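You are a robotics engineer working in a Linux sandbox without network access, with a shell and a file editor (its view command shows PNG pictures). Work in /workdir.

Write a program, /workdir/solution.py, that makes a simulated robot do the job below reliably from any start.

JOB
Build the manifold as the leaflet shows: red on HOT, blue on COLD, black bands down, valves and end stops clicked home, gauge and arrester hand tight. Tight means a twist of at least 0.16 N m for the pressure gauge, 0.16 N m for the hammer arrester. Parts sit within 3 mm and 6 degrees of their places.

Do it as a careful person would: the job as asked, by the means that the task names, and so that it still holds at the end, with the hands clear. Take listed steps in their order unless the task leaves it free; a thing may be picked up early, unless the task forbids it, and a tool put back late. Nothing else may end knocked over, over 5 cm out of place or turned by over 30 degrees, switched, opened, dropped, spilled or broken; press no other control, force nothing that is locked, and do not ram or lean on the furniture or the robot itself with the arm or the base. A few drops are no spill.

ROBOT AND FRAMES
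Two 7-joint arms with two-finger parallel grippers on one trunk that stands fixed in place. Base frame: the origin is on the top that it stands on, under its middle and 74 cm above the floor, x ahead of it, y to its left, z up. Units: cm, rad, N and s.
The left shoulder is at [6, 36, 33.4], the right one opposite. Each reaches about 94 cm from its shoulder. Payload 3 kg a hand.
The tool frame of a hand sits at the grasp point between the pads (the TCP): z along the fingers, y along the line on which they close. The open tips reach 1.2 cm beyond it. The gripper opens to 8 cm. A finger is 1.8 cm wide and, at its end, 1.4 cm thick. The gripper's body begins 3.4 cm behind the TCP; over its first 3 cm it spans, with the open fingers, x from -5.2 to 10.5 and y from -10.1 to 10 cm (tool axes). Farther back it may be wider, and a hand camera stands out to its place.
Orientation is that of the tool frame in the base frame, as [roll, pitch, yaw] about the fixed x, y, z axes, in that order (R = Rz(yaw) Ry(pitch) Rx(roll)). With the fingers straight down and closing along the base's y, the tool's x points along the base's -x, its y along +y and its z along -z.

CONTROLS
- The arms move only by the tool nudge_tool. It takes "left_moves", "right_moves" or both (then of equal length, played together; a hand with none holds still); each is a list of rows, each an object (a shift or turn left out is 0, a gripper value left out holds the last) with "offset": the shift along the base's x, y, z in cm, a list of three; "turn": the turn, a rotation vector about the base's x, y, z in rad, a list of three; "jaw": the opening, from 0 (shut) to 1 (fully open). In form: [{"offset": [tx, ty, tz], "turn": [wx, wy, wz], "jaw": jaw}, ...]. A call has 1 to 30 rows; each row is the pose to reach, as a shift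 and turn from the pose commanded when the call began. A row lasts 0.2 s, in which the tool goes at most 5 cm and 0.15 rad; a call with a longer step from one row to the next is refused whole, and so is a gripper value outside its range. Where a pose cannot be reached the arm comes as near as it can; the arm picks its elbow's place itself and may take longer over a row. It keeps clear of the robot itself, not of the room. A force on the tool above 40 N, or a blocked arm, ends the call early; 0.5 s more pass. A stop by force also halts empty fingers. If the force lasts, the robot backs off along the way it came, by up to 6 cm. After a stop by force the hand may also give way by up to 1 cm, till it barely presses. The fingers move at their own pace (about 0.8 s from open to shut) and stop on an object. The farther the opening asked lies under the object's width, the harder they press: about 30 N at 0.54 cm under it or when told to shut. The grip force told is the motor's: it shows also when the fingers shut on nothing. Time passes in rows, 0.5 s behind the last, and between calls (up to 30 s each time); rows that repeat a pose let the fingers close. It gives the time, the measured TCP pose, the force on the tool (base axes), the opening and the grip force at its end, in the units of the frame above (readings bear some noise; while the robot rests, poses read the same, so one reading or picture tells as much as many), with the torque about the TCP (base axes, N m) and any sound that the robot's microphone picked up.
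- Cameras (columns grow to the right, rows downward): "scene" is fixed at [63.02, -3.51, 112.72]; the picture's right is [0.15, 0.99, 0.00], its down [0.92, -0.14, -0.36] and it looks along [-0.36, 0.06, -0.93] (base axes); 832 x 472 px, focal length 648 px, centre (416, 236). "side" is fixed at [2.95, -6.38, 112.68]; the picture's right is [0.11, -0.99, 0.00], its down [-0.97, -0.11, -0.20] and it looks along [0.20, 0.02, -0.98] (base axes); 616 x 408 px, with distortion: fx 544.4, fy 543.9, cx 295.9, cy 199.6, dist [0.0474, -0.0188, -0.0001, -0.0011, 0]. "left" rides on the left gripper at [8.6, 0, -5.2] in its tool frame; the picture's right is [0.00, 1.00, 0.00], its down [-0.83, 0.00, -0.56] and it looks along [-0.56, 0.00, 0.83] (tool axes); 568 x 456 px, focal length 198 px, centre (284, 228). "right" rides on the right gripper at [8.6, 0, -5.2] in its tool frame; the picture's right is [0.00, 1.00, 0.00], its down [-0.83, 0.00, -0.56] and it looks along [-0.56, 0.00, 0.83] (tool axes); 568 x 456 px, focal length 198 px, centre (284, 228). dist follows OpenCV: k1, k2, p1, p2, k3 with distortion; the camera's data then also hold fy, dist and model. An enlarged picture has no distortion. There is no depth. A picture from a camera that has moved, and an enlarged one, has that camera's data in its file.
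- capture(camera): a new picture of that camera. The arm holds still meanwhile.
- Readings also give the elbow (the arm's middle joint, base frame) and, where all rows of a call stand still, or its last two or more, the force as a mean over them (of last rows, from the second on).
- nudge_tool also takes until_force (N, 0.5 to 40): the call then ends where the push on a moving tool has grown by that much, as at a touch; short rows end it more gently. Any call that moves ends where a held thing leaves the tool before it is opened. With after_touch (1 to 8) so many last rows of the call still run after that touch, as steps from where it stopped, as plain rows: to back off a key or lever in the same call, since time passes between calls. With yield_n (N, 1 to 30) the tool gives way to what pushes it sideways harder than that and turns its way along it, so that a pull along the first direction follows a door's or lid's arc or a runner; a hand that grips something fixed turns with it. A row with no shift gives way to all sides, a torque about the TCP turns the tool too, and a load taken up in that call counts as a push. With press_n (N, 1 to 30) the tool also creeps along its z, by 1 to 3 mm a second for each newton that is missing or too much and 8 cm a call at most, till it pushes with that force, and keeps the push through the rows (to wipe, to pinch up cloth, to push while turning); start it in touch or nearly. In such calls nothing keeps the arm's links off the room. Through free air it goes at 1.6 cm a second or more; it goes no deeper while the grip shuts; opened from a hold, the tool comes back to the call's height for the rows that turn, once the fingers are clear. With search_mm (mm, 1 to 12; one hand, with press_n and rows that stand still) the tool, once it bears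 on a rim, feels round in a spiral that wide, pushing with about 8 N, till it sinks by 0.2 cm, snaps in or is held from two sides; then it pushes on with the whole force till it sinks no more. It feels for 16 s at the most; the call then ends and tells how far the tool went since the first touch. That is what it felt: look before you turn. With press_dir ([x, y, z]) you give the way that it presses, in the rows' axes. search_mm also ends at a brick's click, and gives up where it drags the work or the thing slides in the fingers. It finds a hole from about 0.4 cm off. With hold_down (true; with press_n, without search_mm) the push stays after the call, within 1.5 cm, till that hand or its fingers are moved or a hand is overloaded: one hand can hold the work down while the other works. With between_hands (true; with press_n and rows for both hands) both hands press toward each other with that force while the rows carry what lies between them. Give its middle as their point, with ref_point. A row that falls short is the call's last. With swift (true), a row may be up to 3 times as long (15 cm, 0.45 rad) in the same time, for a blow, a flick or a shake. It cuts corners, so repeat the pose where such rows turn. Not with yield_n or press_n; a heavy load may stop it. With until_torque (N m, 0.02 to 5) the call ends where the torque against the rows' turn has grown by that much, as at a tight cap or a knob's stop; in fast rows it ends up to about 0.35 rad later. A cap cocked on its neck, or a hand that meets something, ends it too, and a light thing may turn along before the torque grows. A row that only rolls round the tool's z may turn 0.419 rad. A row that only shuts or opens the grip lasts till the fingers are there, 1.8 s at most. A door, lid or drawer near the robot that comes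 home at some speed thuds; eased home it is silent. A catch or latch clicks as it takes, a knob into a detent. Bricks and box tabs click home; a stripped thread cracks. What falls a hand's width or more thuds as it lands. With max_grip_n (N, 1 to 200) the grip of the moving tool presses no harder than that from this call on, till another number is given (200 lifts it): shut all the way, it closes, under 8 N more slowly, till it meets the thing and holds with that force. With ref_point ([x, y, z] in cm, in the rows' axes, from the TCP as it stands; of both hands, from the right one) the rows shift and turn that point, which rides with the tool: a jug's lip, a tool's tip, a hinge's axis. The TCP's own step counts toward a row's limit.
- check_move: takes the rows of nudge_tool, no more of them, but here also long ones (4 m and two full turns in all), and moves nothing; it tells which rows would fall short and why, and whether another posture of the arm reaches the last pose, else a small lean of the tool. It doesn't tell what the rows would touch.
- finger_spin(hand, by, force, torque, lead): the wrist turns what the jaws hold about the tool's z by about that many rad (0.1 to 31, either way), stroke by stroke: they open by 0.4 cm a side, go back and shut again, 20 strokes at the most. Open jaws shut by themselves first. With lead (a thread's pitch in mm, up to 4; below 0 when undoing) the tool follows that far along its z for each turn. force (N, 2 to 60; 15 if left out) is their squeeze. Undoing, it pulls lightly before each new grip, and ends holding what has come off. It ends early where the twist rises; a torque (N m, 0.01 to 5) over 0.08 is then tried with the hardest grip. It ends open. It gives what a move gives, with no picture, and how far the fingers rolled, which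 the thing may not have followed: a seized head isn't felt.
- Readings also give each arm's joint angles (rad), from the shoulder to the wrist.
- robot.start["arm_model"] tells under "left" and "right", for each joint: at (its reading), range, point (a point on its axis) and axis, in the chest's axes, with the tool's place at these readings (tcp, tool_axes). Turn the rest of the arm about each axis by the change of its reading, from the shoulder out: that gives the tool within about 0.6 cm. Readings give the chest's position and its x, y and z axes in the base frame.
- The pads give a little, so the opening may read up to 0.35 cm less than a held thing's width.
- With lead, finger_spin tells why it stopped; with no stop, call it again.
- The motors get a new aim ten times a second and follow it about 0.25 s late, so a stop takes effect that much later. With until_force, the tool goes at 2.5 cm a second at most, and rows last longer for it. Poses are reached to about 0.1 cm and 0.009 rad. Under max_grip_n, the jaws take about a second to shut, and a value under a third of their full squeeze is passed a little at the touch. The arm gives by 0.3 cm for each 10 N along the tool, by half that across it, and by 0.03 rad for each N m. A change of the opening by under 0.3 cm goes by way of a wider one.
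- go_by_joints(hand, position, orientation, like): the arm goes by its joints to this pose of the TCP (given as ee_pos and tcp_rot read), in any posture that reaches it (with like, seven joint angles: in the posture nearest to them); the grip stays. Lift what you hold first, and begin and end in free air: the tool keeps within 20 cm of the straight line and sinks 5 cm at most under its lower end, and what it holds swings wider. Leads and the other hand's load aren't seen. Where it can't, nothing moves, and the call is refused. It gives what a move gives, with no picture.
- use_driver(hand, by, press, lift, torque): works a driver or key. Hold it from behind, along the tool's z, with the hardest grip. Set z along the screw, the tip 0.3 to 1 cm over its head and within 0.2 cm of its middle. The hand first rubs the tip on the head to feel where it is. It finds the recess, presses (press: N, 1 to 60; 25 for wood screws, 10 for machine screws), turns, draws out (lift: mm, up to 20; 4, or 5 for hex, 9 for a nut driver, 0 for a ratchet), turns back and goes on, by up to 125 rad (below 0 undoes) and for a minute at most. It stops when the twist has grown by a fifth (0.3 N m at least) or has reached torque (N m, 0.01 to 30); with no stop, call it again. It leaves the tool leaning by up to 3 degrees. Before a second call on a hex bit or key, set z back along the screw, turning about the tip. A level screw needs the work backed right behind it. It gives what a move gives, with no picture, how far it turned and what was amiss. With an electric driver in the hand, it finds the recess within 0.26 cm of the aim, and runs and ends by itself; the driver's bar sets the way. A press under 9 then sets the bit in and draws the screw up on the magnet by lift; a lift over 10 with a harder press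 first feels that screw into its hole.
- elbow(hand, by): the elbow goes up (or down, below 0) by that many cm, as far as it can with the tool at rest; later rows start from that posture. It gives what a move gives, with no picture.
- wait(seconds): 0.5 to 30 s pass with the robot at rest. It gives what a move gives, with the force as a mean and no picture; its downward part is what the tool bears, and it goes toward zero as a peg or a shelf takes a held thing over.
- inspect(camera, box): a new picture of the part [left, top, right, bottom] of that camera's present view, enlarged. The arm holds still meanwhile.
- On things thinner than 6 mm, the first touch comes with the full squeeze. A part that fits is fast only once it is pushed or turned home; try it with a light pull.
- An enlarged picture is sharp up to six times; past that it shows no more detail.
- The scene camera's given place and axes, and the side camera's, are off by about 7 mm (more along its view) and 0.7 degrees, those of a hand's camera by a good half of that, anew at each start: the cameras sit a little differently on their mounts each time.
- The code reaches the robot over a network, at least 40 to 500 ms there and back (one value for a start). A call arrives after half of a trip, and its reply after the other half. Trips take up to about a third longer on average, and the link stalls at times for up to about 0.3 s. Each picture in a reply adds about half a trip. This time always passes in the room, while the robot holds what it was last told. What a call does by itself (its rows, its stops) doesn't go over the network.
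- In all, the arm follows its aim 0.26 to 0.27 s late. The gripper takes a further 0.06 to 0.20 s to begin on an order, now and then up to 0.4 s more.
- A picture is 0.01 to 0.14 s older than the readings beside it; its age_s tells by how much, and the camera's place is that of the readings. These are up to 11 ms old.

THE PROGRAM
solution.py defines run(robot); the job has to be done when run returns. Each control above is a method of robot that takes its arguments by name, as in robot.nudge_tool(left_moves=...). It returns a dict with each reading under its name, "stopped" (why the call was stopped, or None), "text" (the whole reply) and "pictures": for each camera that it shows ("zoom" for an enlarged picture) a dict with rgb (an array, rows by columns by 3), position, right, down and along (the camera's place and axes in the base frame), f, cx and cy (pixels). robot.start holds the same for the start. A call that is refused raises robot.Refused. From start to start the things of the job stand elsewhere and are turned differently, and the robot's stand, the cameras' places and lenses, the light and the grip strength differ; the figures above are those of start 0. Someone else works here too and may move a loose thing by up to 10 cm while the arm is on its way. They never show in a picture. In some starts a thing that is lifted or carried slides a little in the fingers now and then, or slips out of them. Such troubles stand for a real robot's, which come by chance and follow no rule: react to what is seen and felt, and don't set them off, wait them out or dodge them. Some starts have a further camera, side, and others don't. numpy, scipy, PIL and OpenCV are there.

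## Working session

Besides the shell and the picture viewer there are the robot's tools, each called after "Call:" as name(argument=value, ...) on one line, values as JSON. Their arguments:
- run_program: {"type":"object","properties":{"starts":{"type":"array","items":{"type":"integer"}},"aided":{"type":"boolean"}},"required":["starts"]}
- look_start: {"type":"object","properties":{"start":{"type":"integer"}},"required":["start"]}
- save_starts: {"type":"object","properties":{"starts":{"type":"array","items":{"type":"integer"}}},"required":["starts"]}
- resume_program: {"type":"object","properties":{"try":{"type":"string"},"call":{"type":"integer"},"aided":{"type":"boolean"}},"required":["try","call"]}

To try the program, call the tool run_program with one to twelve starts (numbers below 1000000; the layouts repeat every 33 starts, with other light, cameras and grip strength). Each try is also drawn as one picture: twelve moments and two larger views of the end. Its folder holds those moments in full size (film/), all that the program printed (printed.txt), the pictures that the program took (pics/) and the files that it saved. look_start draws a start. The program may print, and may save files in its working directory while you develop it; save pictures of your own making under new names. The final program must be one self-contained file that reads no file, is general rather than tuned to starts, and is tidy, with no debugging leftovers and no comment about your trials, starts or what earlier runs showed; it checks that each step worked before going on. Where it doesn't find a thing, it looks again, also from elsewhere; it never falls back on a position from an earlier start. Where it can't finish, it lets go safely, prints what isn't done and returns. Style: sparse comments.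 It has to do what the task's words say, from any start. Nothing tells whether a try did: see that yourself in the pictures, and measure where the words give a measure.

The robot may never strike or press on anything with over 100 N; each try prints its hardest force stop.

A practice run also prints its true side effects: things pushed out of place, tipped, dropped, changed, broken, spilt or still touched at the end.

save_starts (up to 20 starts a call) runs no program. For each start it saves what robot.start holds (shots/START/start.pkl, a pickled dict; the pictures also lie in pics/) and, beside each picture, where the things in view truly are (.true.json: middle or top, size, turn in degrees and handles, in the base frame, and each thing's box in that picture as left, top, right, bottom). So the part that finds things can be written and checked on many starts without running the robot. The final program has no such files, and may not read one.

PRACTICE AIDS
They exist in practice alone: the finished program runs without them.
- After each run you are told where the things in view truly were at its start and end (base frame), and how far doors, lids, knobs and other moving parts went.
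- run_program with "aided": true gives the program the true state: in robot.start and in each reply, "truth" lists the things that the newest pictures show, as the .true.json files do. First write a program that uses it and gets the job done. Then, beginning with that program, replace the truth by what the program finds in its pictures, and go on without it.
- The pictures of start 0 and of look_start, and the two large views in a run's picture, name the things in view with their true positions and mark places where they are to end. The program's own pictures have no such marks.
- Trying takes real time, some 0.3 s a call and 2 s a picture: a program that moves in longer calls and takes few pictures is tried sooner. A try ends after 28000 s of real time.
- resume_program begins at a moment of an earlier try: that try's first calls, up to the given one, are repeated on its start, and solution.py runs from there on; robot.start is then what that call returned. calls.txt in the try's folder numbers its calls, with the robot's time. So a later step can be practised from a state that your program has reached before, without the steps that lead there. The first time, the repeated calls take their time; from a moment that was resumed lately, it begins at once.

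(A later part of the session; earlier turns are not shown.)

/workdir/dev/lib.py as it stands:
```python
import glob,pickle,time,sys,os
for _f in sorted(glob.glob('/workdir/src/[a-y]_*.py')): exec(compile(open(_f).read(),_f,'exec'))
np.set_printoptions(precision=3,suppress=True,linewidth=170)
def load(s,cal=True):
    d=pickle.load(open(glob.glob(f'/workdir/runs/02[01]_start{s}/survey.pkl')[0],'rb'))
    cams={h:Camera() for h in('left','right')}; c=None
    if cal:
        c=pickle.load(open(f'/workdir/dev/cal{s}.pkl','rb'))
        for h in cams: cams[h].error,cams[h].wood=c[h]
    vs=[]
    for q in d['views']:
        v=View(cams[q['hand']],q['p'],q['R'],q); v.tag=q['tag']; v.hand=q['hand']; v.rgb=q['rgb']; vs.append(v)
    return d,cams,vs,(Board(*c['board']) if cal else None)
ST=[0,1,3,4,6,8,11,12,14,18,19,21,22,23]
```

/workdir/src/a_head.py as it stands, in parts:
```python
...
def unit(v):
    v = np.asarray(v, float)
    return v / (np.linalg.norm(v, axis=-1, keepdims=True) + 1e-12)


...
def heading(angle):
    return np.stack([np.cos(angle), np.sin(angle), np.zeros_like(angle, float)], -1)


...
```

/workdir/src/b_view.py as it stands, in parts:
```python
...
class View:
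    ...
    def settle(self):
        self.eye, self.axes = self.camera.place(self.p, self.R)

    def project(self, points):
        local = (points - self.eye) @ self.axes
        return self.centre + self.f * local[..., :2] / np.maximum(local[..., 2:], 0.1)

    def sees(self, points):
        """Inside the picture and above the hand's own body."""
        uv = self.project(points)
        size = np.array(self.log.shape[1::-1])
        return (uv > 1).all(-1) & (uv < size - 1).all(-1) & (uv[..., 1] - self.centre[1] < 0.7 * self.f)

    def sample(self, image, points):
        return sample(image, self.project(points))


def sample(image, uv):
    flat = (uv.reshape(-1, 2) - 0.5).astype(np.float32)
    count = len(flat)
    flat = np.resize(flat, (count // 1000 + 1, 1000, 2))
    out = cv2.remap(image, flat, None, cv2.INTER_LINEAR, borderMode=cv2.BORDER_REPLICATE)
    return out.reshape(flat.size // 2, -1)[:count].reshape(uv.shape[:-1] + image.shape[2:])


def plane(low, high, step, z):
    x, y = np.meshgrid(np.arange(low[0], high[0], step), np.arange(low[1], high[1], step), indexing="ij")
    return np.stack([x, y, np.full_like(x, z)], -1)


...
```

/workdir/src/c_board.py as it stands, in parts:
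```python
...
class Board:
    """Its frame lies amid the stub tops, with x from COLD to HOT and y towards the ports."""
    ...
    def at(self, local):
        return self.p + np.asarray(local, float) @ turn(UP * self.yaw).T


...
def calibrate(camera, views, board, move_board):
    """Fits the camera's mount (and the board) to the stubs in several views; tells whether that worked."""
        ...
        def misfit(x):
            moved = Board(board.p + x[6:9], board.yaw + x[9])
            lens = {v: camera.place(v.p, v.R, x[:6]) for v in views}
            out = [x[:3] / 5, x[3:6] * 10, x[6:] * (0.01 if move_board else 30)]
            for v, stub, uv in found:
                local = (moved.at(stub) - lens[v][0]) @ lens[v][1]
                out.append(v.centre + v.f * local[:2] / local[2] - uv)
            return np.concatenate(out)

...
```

View /workdir/v/a.png

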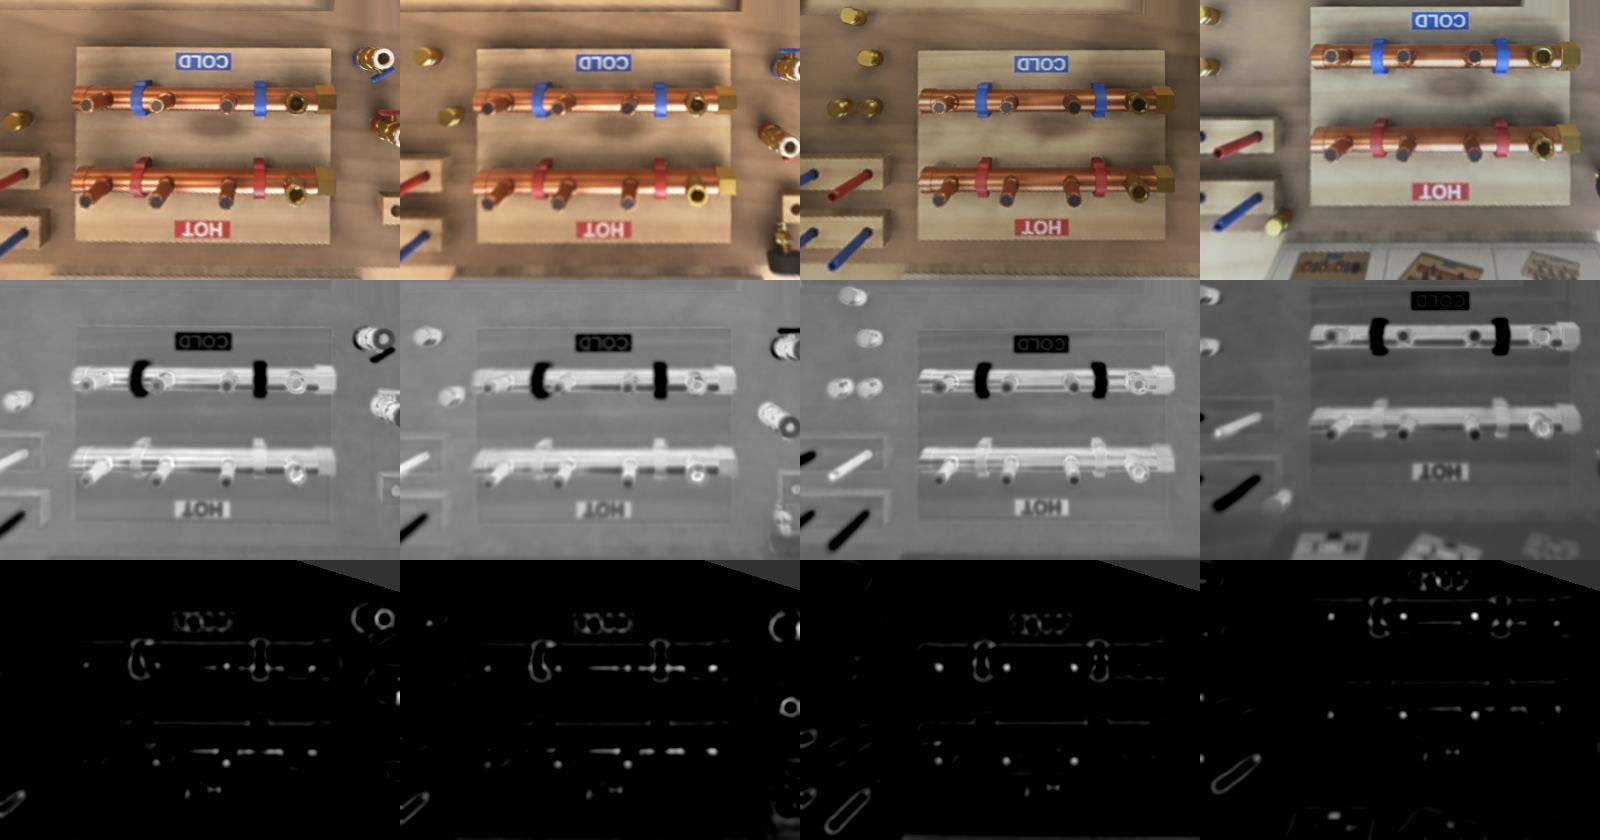

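```bash
cd /workdir; cat > dev/t_cal.py <<'E'
exec(open('dev/lib.py').read())
for s in ST:
    d,cams,vs,_=load(s,False); t=time.time()
    b=Board(d['B']+[0,0.01,9.88],0.0)
    for h in('left','right'):
        cv=[v for v in vs if v.hand==h and v.tag=='cal']
        ok=calibrate(cams[h],cv,b,False)
        for v in vs: v.settle()
        print(s,ok,np.round(calibrate.info,2),end=' ')
        g=b.at(plane((-2,-6),(2,12),.3,-7.1)); cams[h].wood=np.median(np.concatenate([v.sample(v.chroma,g)[v.sees(g)] for v in cv]),0)
    pickle.dump({**{h:(cams[h].error,cams[h].wood) for h in cams},'board':(b.p,b.yaw)},open(f'dev/cal{s}.pkl','wb'))
E
sed -i 's/(0.01 if move_board else 30)/(0.01 if move_board else np.array([30, 30, 30, 3000]))/' src/c_board.py; python dev/t_cal.py; cat > /tmp/t.py <<'E'
exec(open('dev/lib.py').read())
def grid(im,s,x0,y0,st=5):
    im=im.copy()
    for i in range(0,int(im.shape[1]/s)+1,st):
        im[::4,min(int(i*s),im.shape[1]-1)]=(0,255,255); cv2.putText(im,f'{y0+i:g}',(int(i*s)+2,12),0,.4,(0,0,0),1)
    for i in range(0,int(im.shape[0]/s)+1,st):
        im[min(int(i*s),im.shape[0]-1),::4]=(0,255,255); cv2.putText(im,f'{x0+i:g}',(2,int(i*s)+12),0,.4,(0,0,0),1)
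    return im
d,cams,vs,b=load(11)
out=[]
for z,lo,hi in((0.9,(0,-50),(65,60)),(2.8,(20,-50),(55,60))):
    g=plane(lo,hi,1/14,z)
    a=np.array([np.where((v.sees(g)&((v.project(g)[...,1]-v.centre[1])<.3*v.f))[...,None],v.sample(v.rgb,g),np.nan) for v in vs],np.float32)
    out.append(grid(np.nan_to_num(np.nanmedian(a,0)).astype(np.uint8),14,*lo))
cv2.imwrite('v/a.png',np.vstack(out)[:,:,::-1])
E
python /tmp/t.py 2>/dev/null
```

```text
0 True [30.    0.12  0.52] 0 True [29.    0.13  0.75] 1 True [29.    0.1   0.51] 1 True [30.    0.1   0.53] 3 True [30.    0.09  0.41] 3 True [28.    0.09  0.49] 4 True [29.    0.12  0.55] 4 True [29.    0.08  0.39] 6 True [27.    0.12  0.46] 6 True [28.    0.1   0.58] 8 True [29.    0.13  0.81] 8 True [28.    0.09  0.54] 11 True [30.    0.08  0.28] 11 True [29.    0.09  0.53] 12 True [29.    0.09  0.69] 12 True [30.    0.1   0.42] 14 True [28.    0.11  0.76] 14 True [29.    0.11  0.45] 18 True [31.    0.11  0.48] 18 True [30.    0.13  1.36] 19 True [30.    0.09  0.44] 19 True [29.    0.12  0.94] 21 True [32.    0.13  0.67] 21 True [32.    0.08  0.47] 22 True [29.    0.11  0.45] 22 True [29.    0.09  0.71] 23 True [29.    0.12  0.4 ] 23 True [30.    0.07  0.41] 
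```

View /workdir/v/a.png

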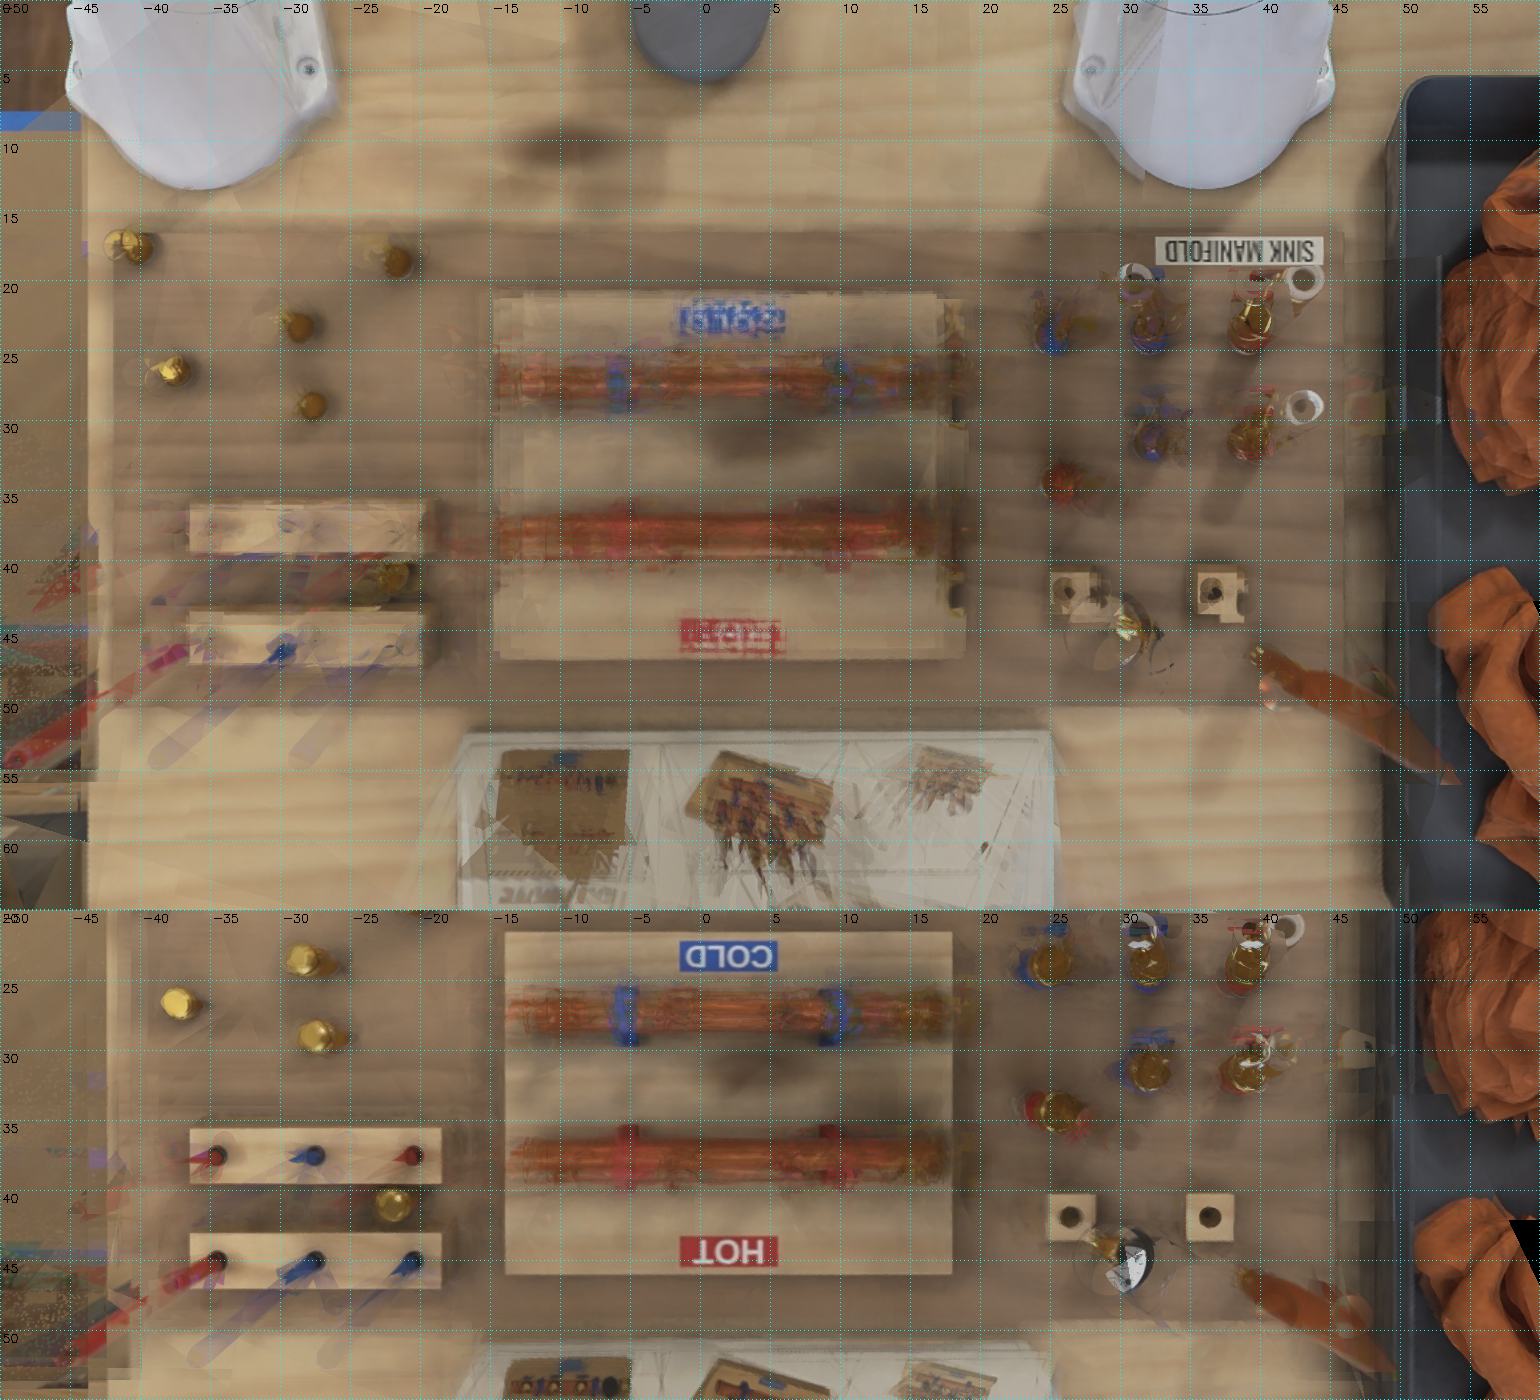

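```bash
cd /workdir
cat > /tmp/t.py <<'E'
exec(open('dev/lib.py').read())
out=[]
for s in(11,23):
    d,cams,vs,b=load(s); t=time.time()
    step=.3; g0=plane((2,-48),(66,56),step,0)
    zs=np.r_[0,.9,1.8,2.8,np.arange(4,14.1,1)]
    ims=[]
    for v in vs:
        sg=v.f*step/28*.6
        a=cv2.GaussianBlur(v.log,(0,0),sg); a=a-cv2.GaussianBlur(v.log,(0,0),sg*5); ims.append(a)
    C=[]
    for z in zs:
        g=g0+UP*z; S=0;Q=0;N=0
        for v,a in zip(vs,ims):
            uv=v.project(g); dirn=unit(v.eye-g)[...,2]
            w=(v.sees(g)&(uv[...,1]-v.centre[1]<.28*v.f)&(dirn>.5)).astype(np.float32)
            x=sample(a,uv); x=x/np.sqrt(cv2.blur((x**2).sum(-1),(5,5))+3e-4)[...,None]*w[...,None]
            S=S+x;Q=Q+(x**2).sum(-1);N=N+w
        C.append(cv2.GaussianBlur(((S**2).sum(-1)-Q)/np.maximum(N*(N-1),2),(0,0),2))
    C=np.array(C); h=zs[C.argmax(0)]; print(time.time()-t)
    im=cv2.applyColorMap((np.sqrt(h/14)*255).astype(np.uint8),cv2.COLORMAP_TURBO); 
    out.append(np.hstack([im,np.repeat((C.max(0).clip(0,1)*255).astype(np.uint8)[...,None],3,2)]))
cv2.imwrite('v/a.png',cv2.resize(np.vstack(out),None,fx=2.4,fy=2.4,interpolation=0))
E
python /tmp/t.py
```

```text
6.676570892333984
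6.0732622146606445
```

View /workdir/v/a.png

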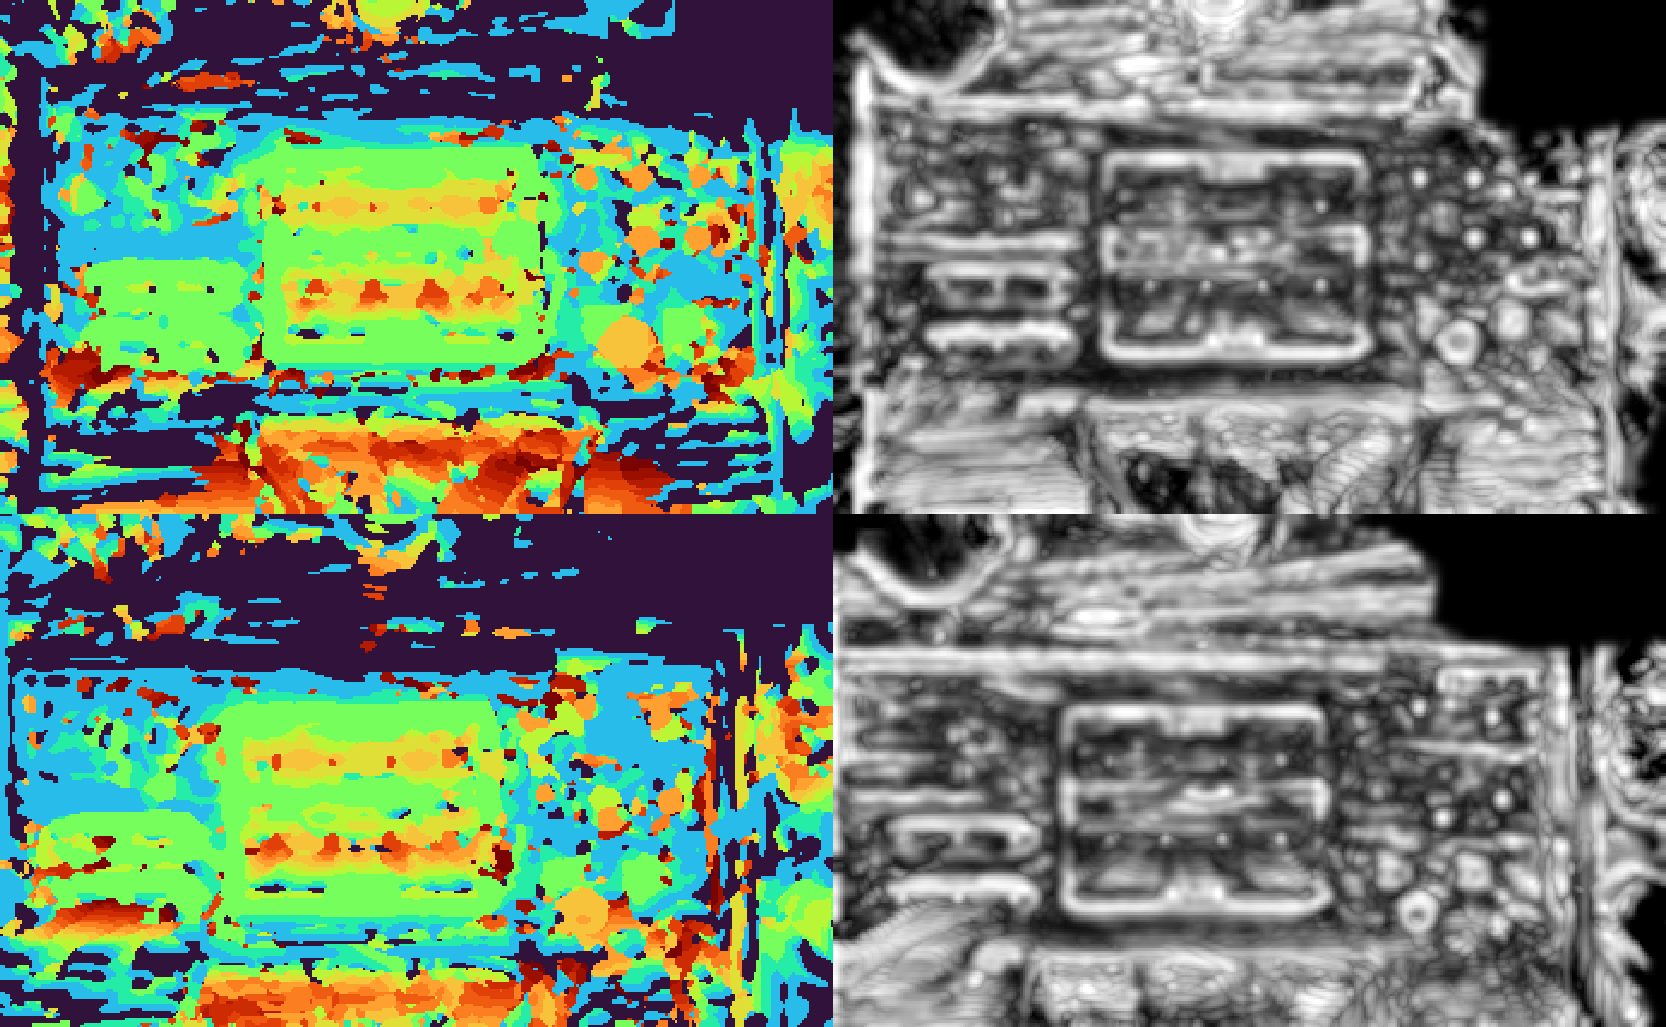

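```bash
cd /workdir
cat > /tmp/t.py <<'E'
exec(open('dev/lib.py').read())
rng=np.random.default_rng(0)
S={}
def add(k,v,P,N=None):
    m=v.sees(P)&(v.project(P)[...,1]-v.centre[1]<.28*v.f)
    if N is not None: m&=(unit(v.eye-P)*N).sum(-1)>.45
    if m.any(): S.setdefault(k,[]).append(np.c_[v.sample(v.chroma,P[m])-v.camera.wood, v.sample(v.log[...,1],P[m])-v.L])
for s in ST:
    d,cams,vs,b=load(s)
    for v in vs:
        if v.tag!='zone': continue
        c=v.chroma-v.camera.wood; v.L=np.median(v.log[...,1][np.abs(c).max(-1)<.15])
        a=rng.uniform(0,7,30); u=heading(a)
        for t in d['truth']:
            c=np.array(t['centre'],float)
            if t['tilt']: continue
            if 'riser' in t['name']: add(t['name'].split()[0],v,c+u*.63+UP*rng.uniform(0,3.5,(30,1)),u)
            if 'end' in t['name']:
                add('brass side',v,c+u*1.13+UP*rng.uniform(-.6,.9,(30,1)),u); add('brass top',v,c+u[:10]*rng.uniform(0,.8,(10,1))+UP*1.25)
            if 'valve' in t['name']:
                c=c-0.5*heading(np.radians(t['yaw']-90)); add('white',v,c+u[:10]*.9+UP*3); add('brass side',v,c+u*1.15+UP*rng.uniform(1.3,2.5,(30,1)),u)
        add('copper',v,b.at(np.c_[np.full(30,4.8),rng.uniform(1.5,5.5,30),np.full(30,-3.7)]))
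        add('mat',v,b.at(np.c_[rng.uniform(-15.5,-13,40),rng.uniform(-10,18,40),np.full(40,-9)]))
        add('mat',v,b.at(np.c_[rng.uniform(15,17.5,40),rng.uniform(-40,20,40),np.full(40,-9)]))
        add('pine',v,b.at(np.c_[rng.uniform(-24,-18,40),rng.uniform(-10,18,40),np.full(40,-9.9)]))
        add('pine',v,b.at(np.c_[rng.uniform(20,28,40),rng.uniform(-40,-22,40),np.full(40,-9.9)]))
        add('paper',v,b.at(np.c_[rng.uniform(19.8,20.5,20),rng.uniform(-14,25,20),np.full(20,-9)]))
col={'red':(0,0,255),'blue':(255,0,0),'brass side':(0,200,200),'brass top':(0,255,0),'white':(255,255,255),'copper':(0,120,255),'mat':(200,0,200),'pine':(150,150,255),'paper':(255,255,0)}
ims=[np.zeros((800,800,3),np.uint8) for _ in range(2)]
for k,x in S.items():
    x=np.concatenate(x); print(k,len(x),np.percentile(x,[5,50,95],axis=0).T.round(2).tolist())
    for p in x[rng.permutation(len(x))[:1500]]:
        cv2.circle(ims[0],(int(300+p[0]*400),int(500-p[1]*400)),1,col[k],-1); cv2.circle(ims[1],(int(400+p[2]*250),int(500-p[1]*400)),1,col[k],-1)
for im in ims: im[500]=90
ims[0][:,300]=90; ims[1][:,400]=90
cv2.imwrite('v/a.png',np.hstack(ims))
E
python /tmp/t.py
```

```text
white 3087 [[-0.2, -0.15, -0.12], [-0.25, -0.19, -0.14], [0.37, 0.5, 0.59]]
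brass side 839 [[-0.02, 0.17, 0.24], [0.05, 0.42, 0.52], [-0.66, -0.38, 0.06]]
mat 3578 [[-0.01, 0.04, 0.07], [-0.03, 0.01, 0.04], [-0.48, -0.16, 0.09]]
paper 993 [[-0.11, -0.05, -0.0], [-0.13, -0.07, 0.02], [-0.33, -0.01, 0.34]]
copper 709 [[-0.09, 0.33, 0.44], [-0.17, 0.18, 0.29], [-1.11, -0.6, -0.04]]
pine 3390 [[-0.07, -0.04, 0.02], [-0.03, 0.02, 0.05], [-0.02, 0.27, 0.49]]
red 347 [[0.59, 0.68, 0.77], [-0.05, 0.0, 0.03], [-0.93, -0.79, -0.6]]
brass top 1887 [[-0.13, 0.04, 0.11], [0.02, 0.37, 0.47], [-0.5, 0.03, 0.49]]
blue 278 [[-0.41, -0.32, -0.22], [-0.7, -0.6, -0.51], [-0.73, -0.57, -0.42]]
```

View /workdir/v/a.png

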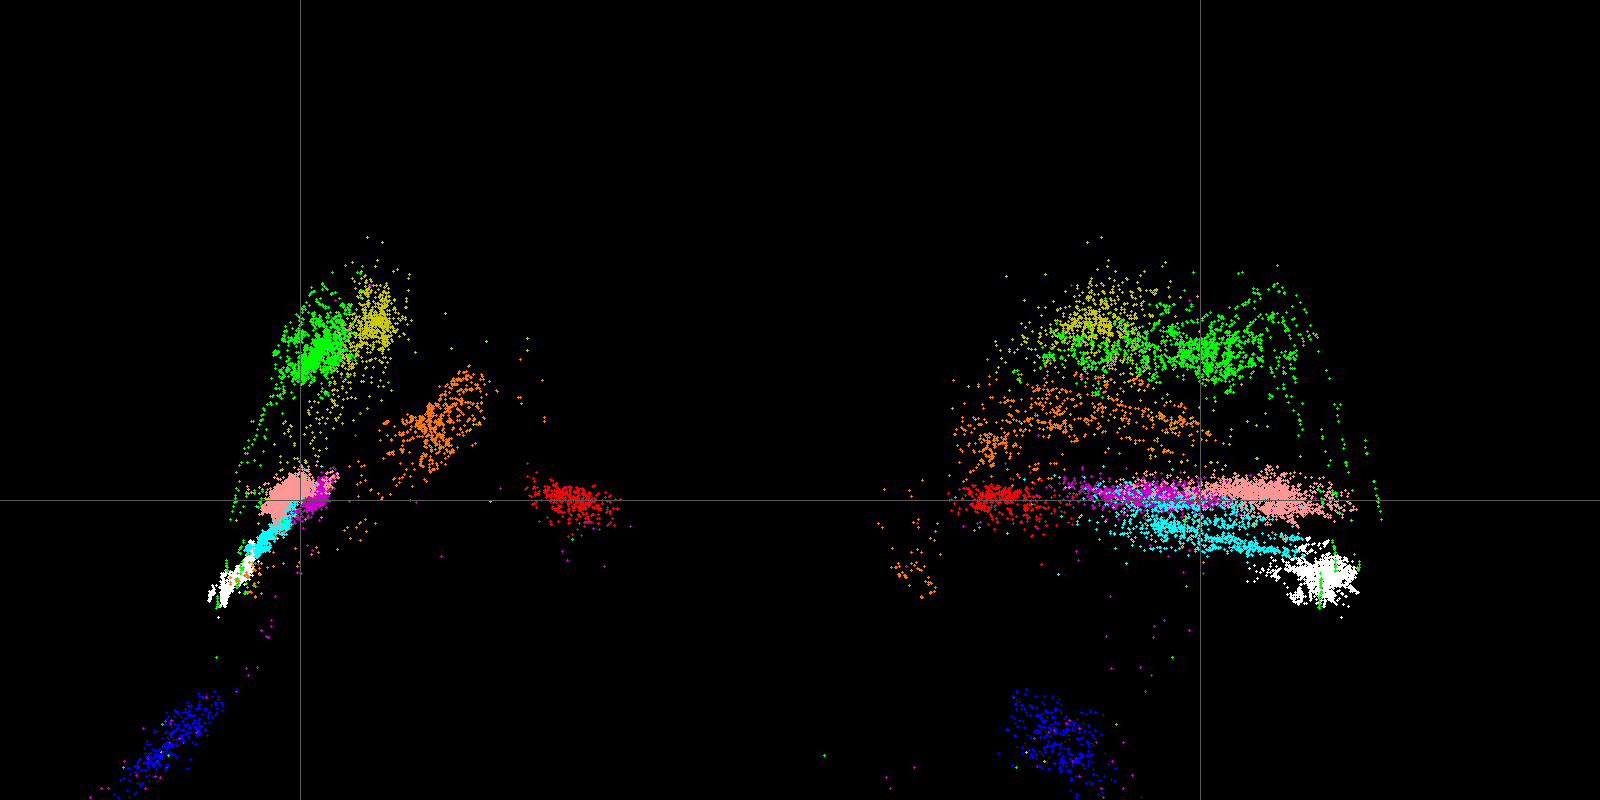

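```bash
cd /workdir; cat > /tmp/t.py <<'E'
exec(open('dev/lib.py').read())
out=[]
for s in(1,3,6,14,18,22):
    d,cams,vs,b=load(s)
    g=plane((0,-52),(68,58),.25,0.9)
    a=np.array([np.where((v.sees(g)&((v.project(g)[...,1]-v.centre[1])<.28*v.f)&(unit(v.eye-g)[...,2]>.45))[...,None],v.sample(v.chroma,g)-v.camera.wood,np.nan) for v in vs],np.float32)
    m=np.nan_to_num(np.nanmedian(a,0)); w=m.sum(-1)
    out.append(cv2.applyColorMap(np.clip(128+w*500,0,255).astype(np.uint8),cv2.COLORMAP_TURBO))
cv2.imwrite('v/a.png',np.vstack([np.hstack(out[:3]),np.hstack(out[3:])]))
# leaflet plane
for s in(1,14,18,23):
    d,cams,vs,b=load(s); best=[]
    for x0 in np.arange(18.5,20.6,.15):
        for k in np.arange(.3,.75,.03):
            y,z=np.meshgrid(np.arange(-12,22,.3),np.arange(1,16,.3)); g=b.at(np.stack([x0+k*z,y,z-9.88],-1)); S=0;Q=0;N=0
            for v in vs:
                w=(v.sees(g)&((v.project(g)[...,1]-v.centre[1])<.28*v.f)); 
                if w.mean()<.2: continue
                x=v.sample(v.log[...,1],g); x=(x-cv2.GaussianBlur(x,(0,0),3))*w; S=S+x;Q=Q+x*x;N=N+w
            best.append((((S*S-Q).sum()/(Q*(N-1)).sum()).round(3),x0.round(2),k.round(2)))
    print(s,max(best))
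E
python /tmp/t.py 2>/dev/null
```

```text
1 (np.float64(0.913), np.float64(19.4), np.float64(0.57))
14 (np.float64(0.939), np.float64(19.4), np.float64(0.57))
18 (np.float64(0.918), np.float64(19.4), np.float64(0.57))
23 (np.float64(0.953), np.float64(19.4), np.float64(0.57))
```

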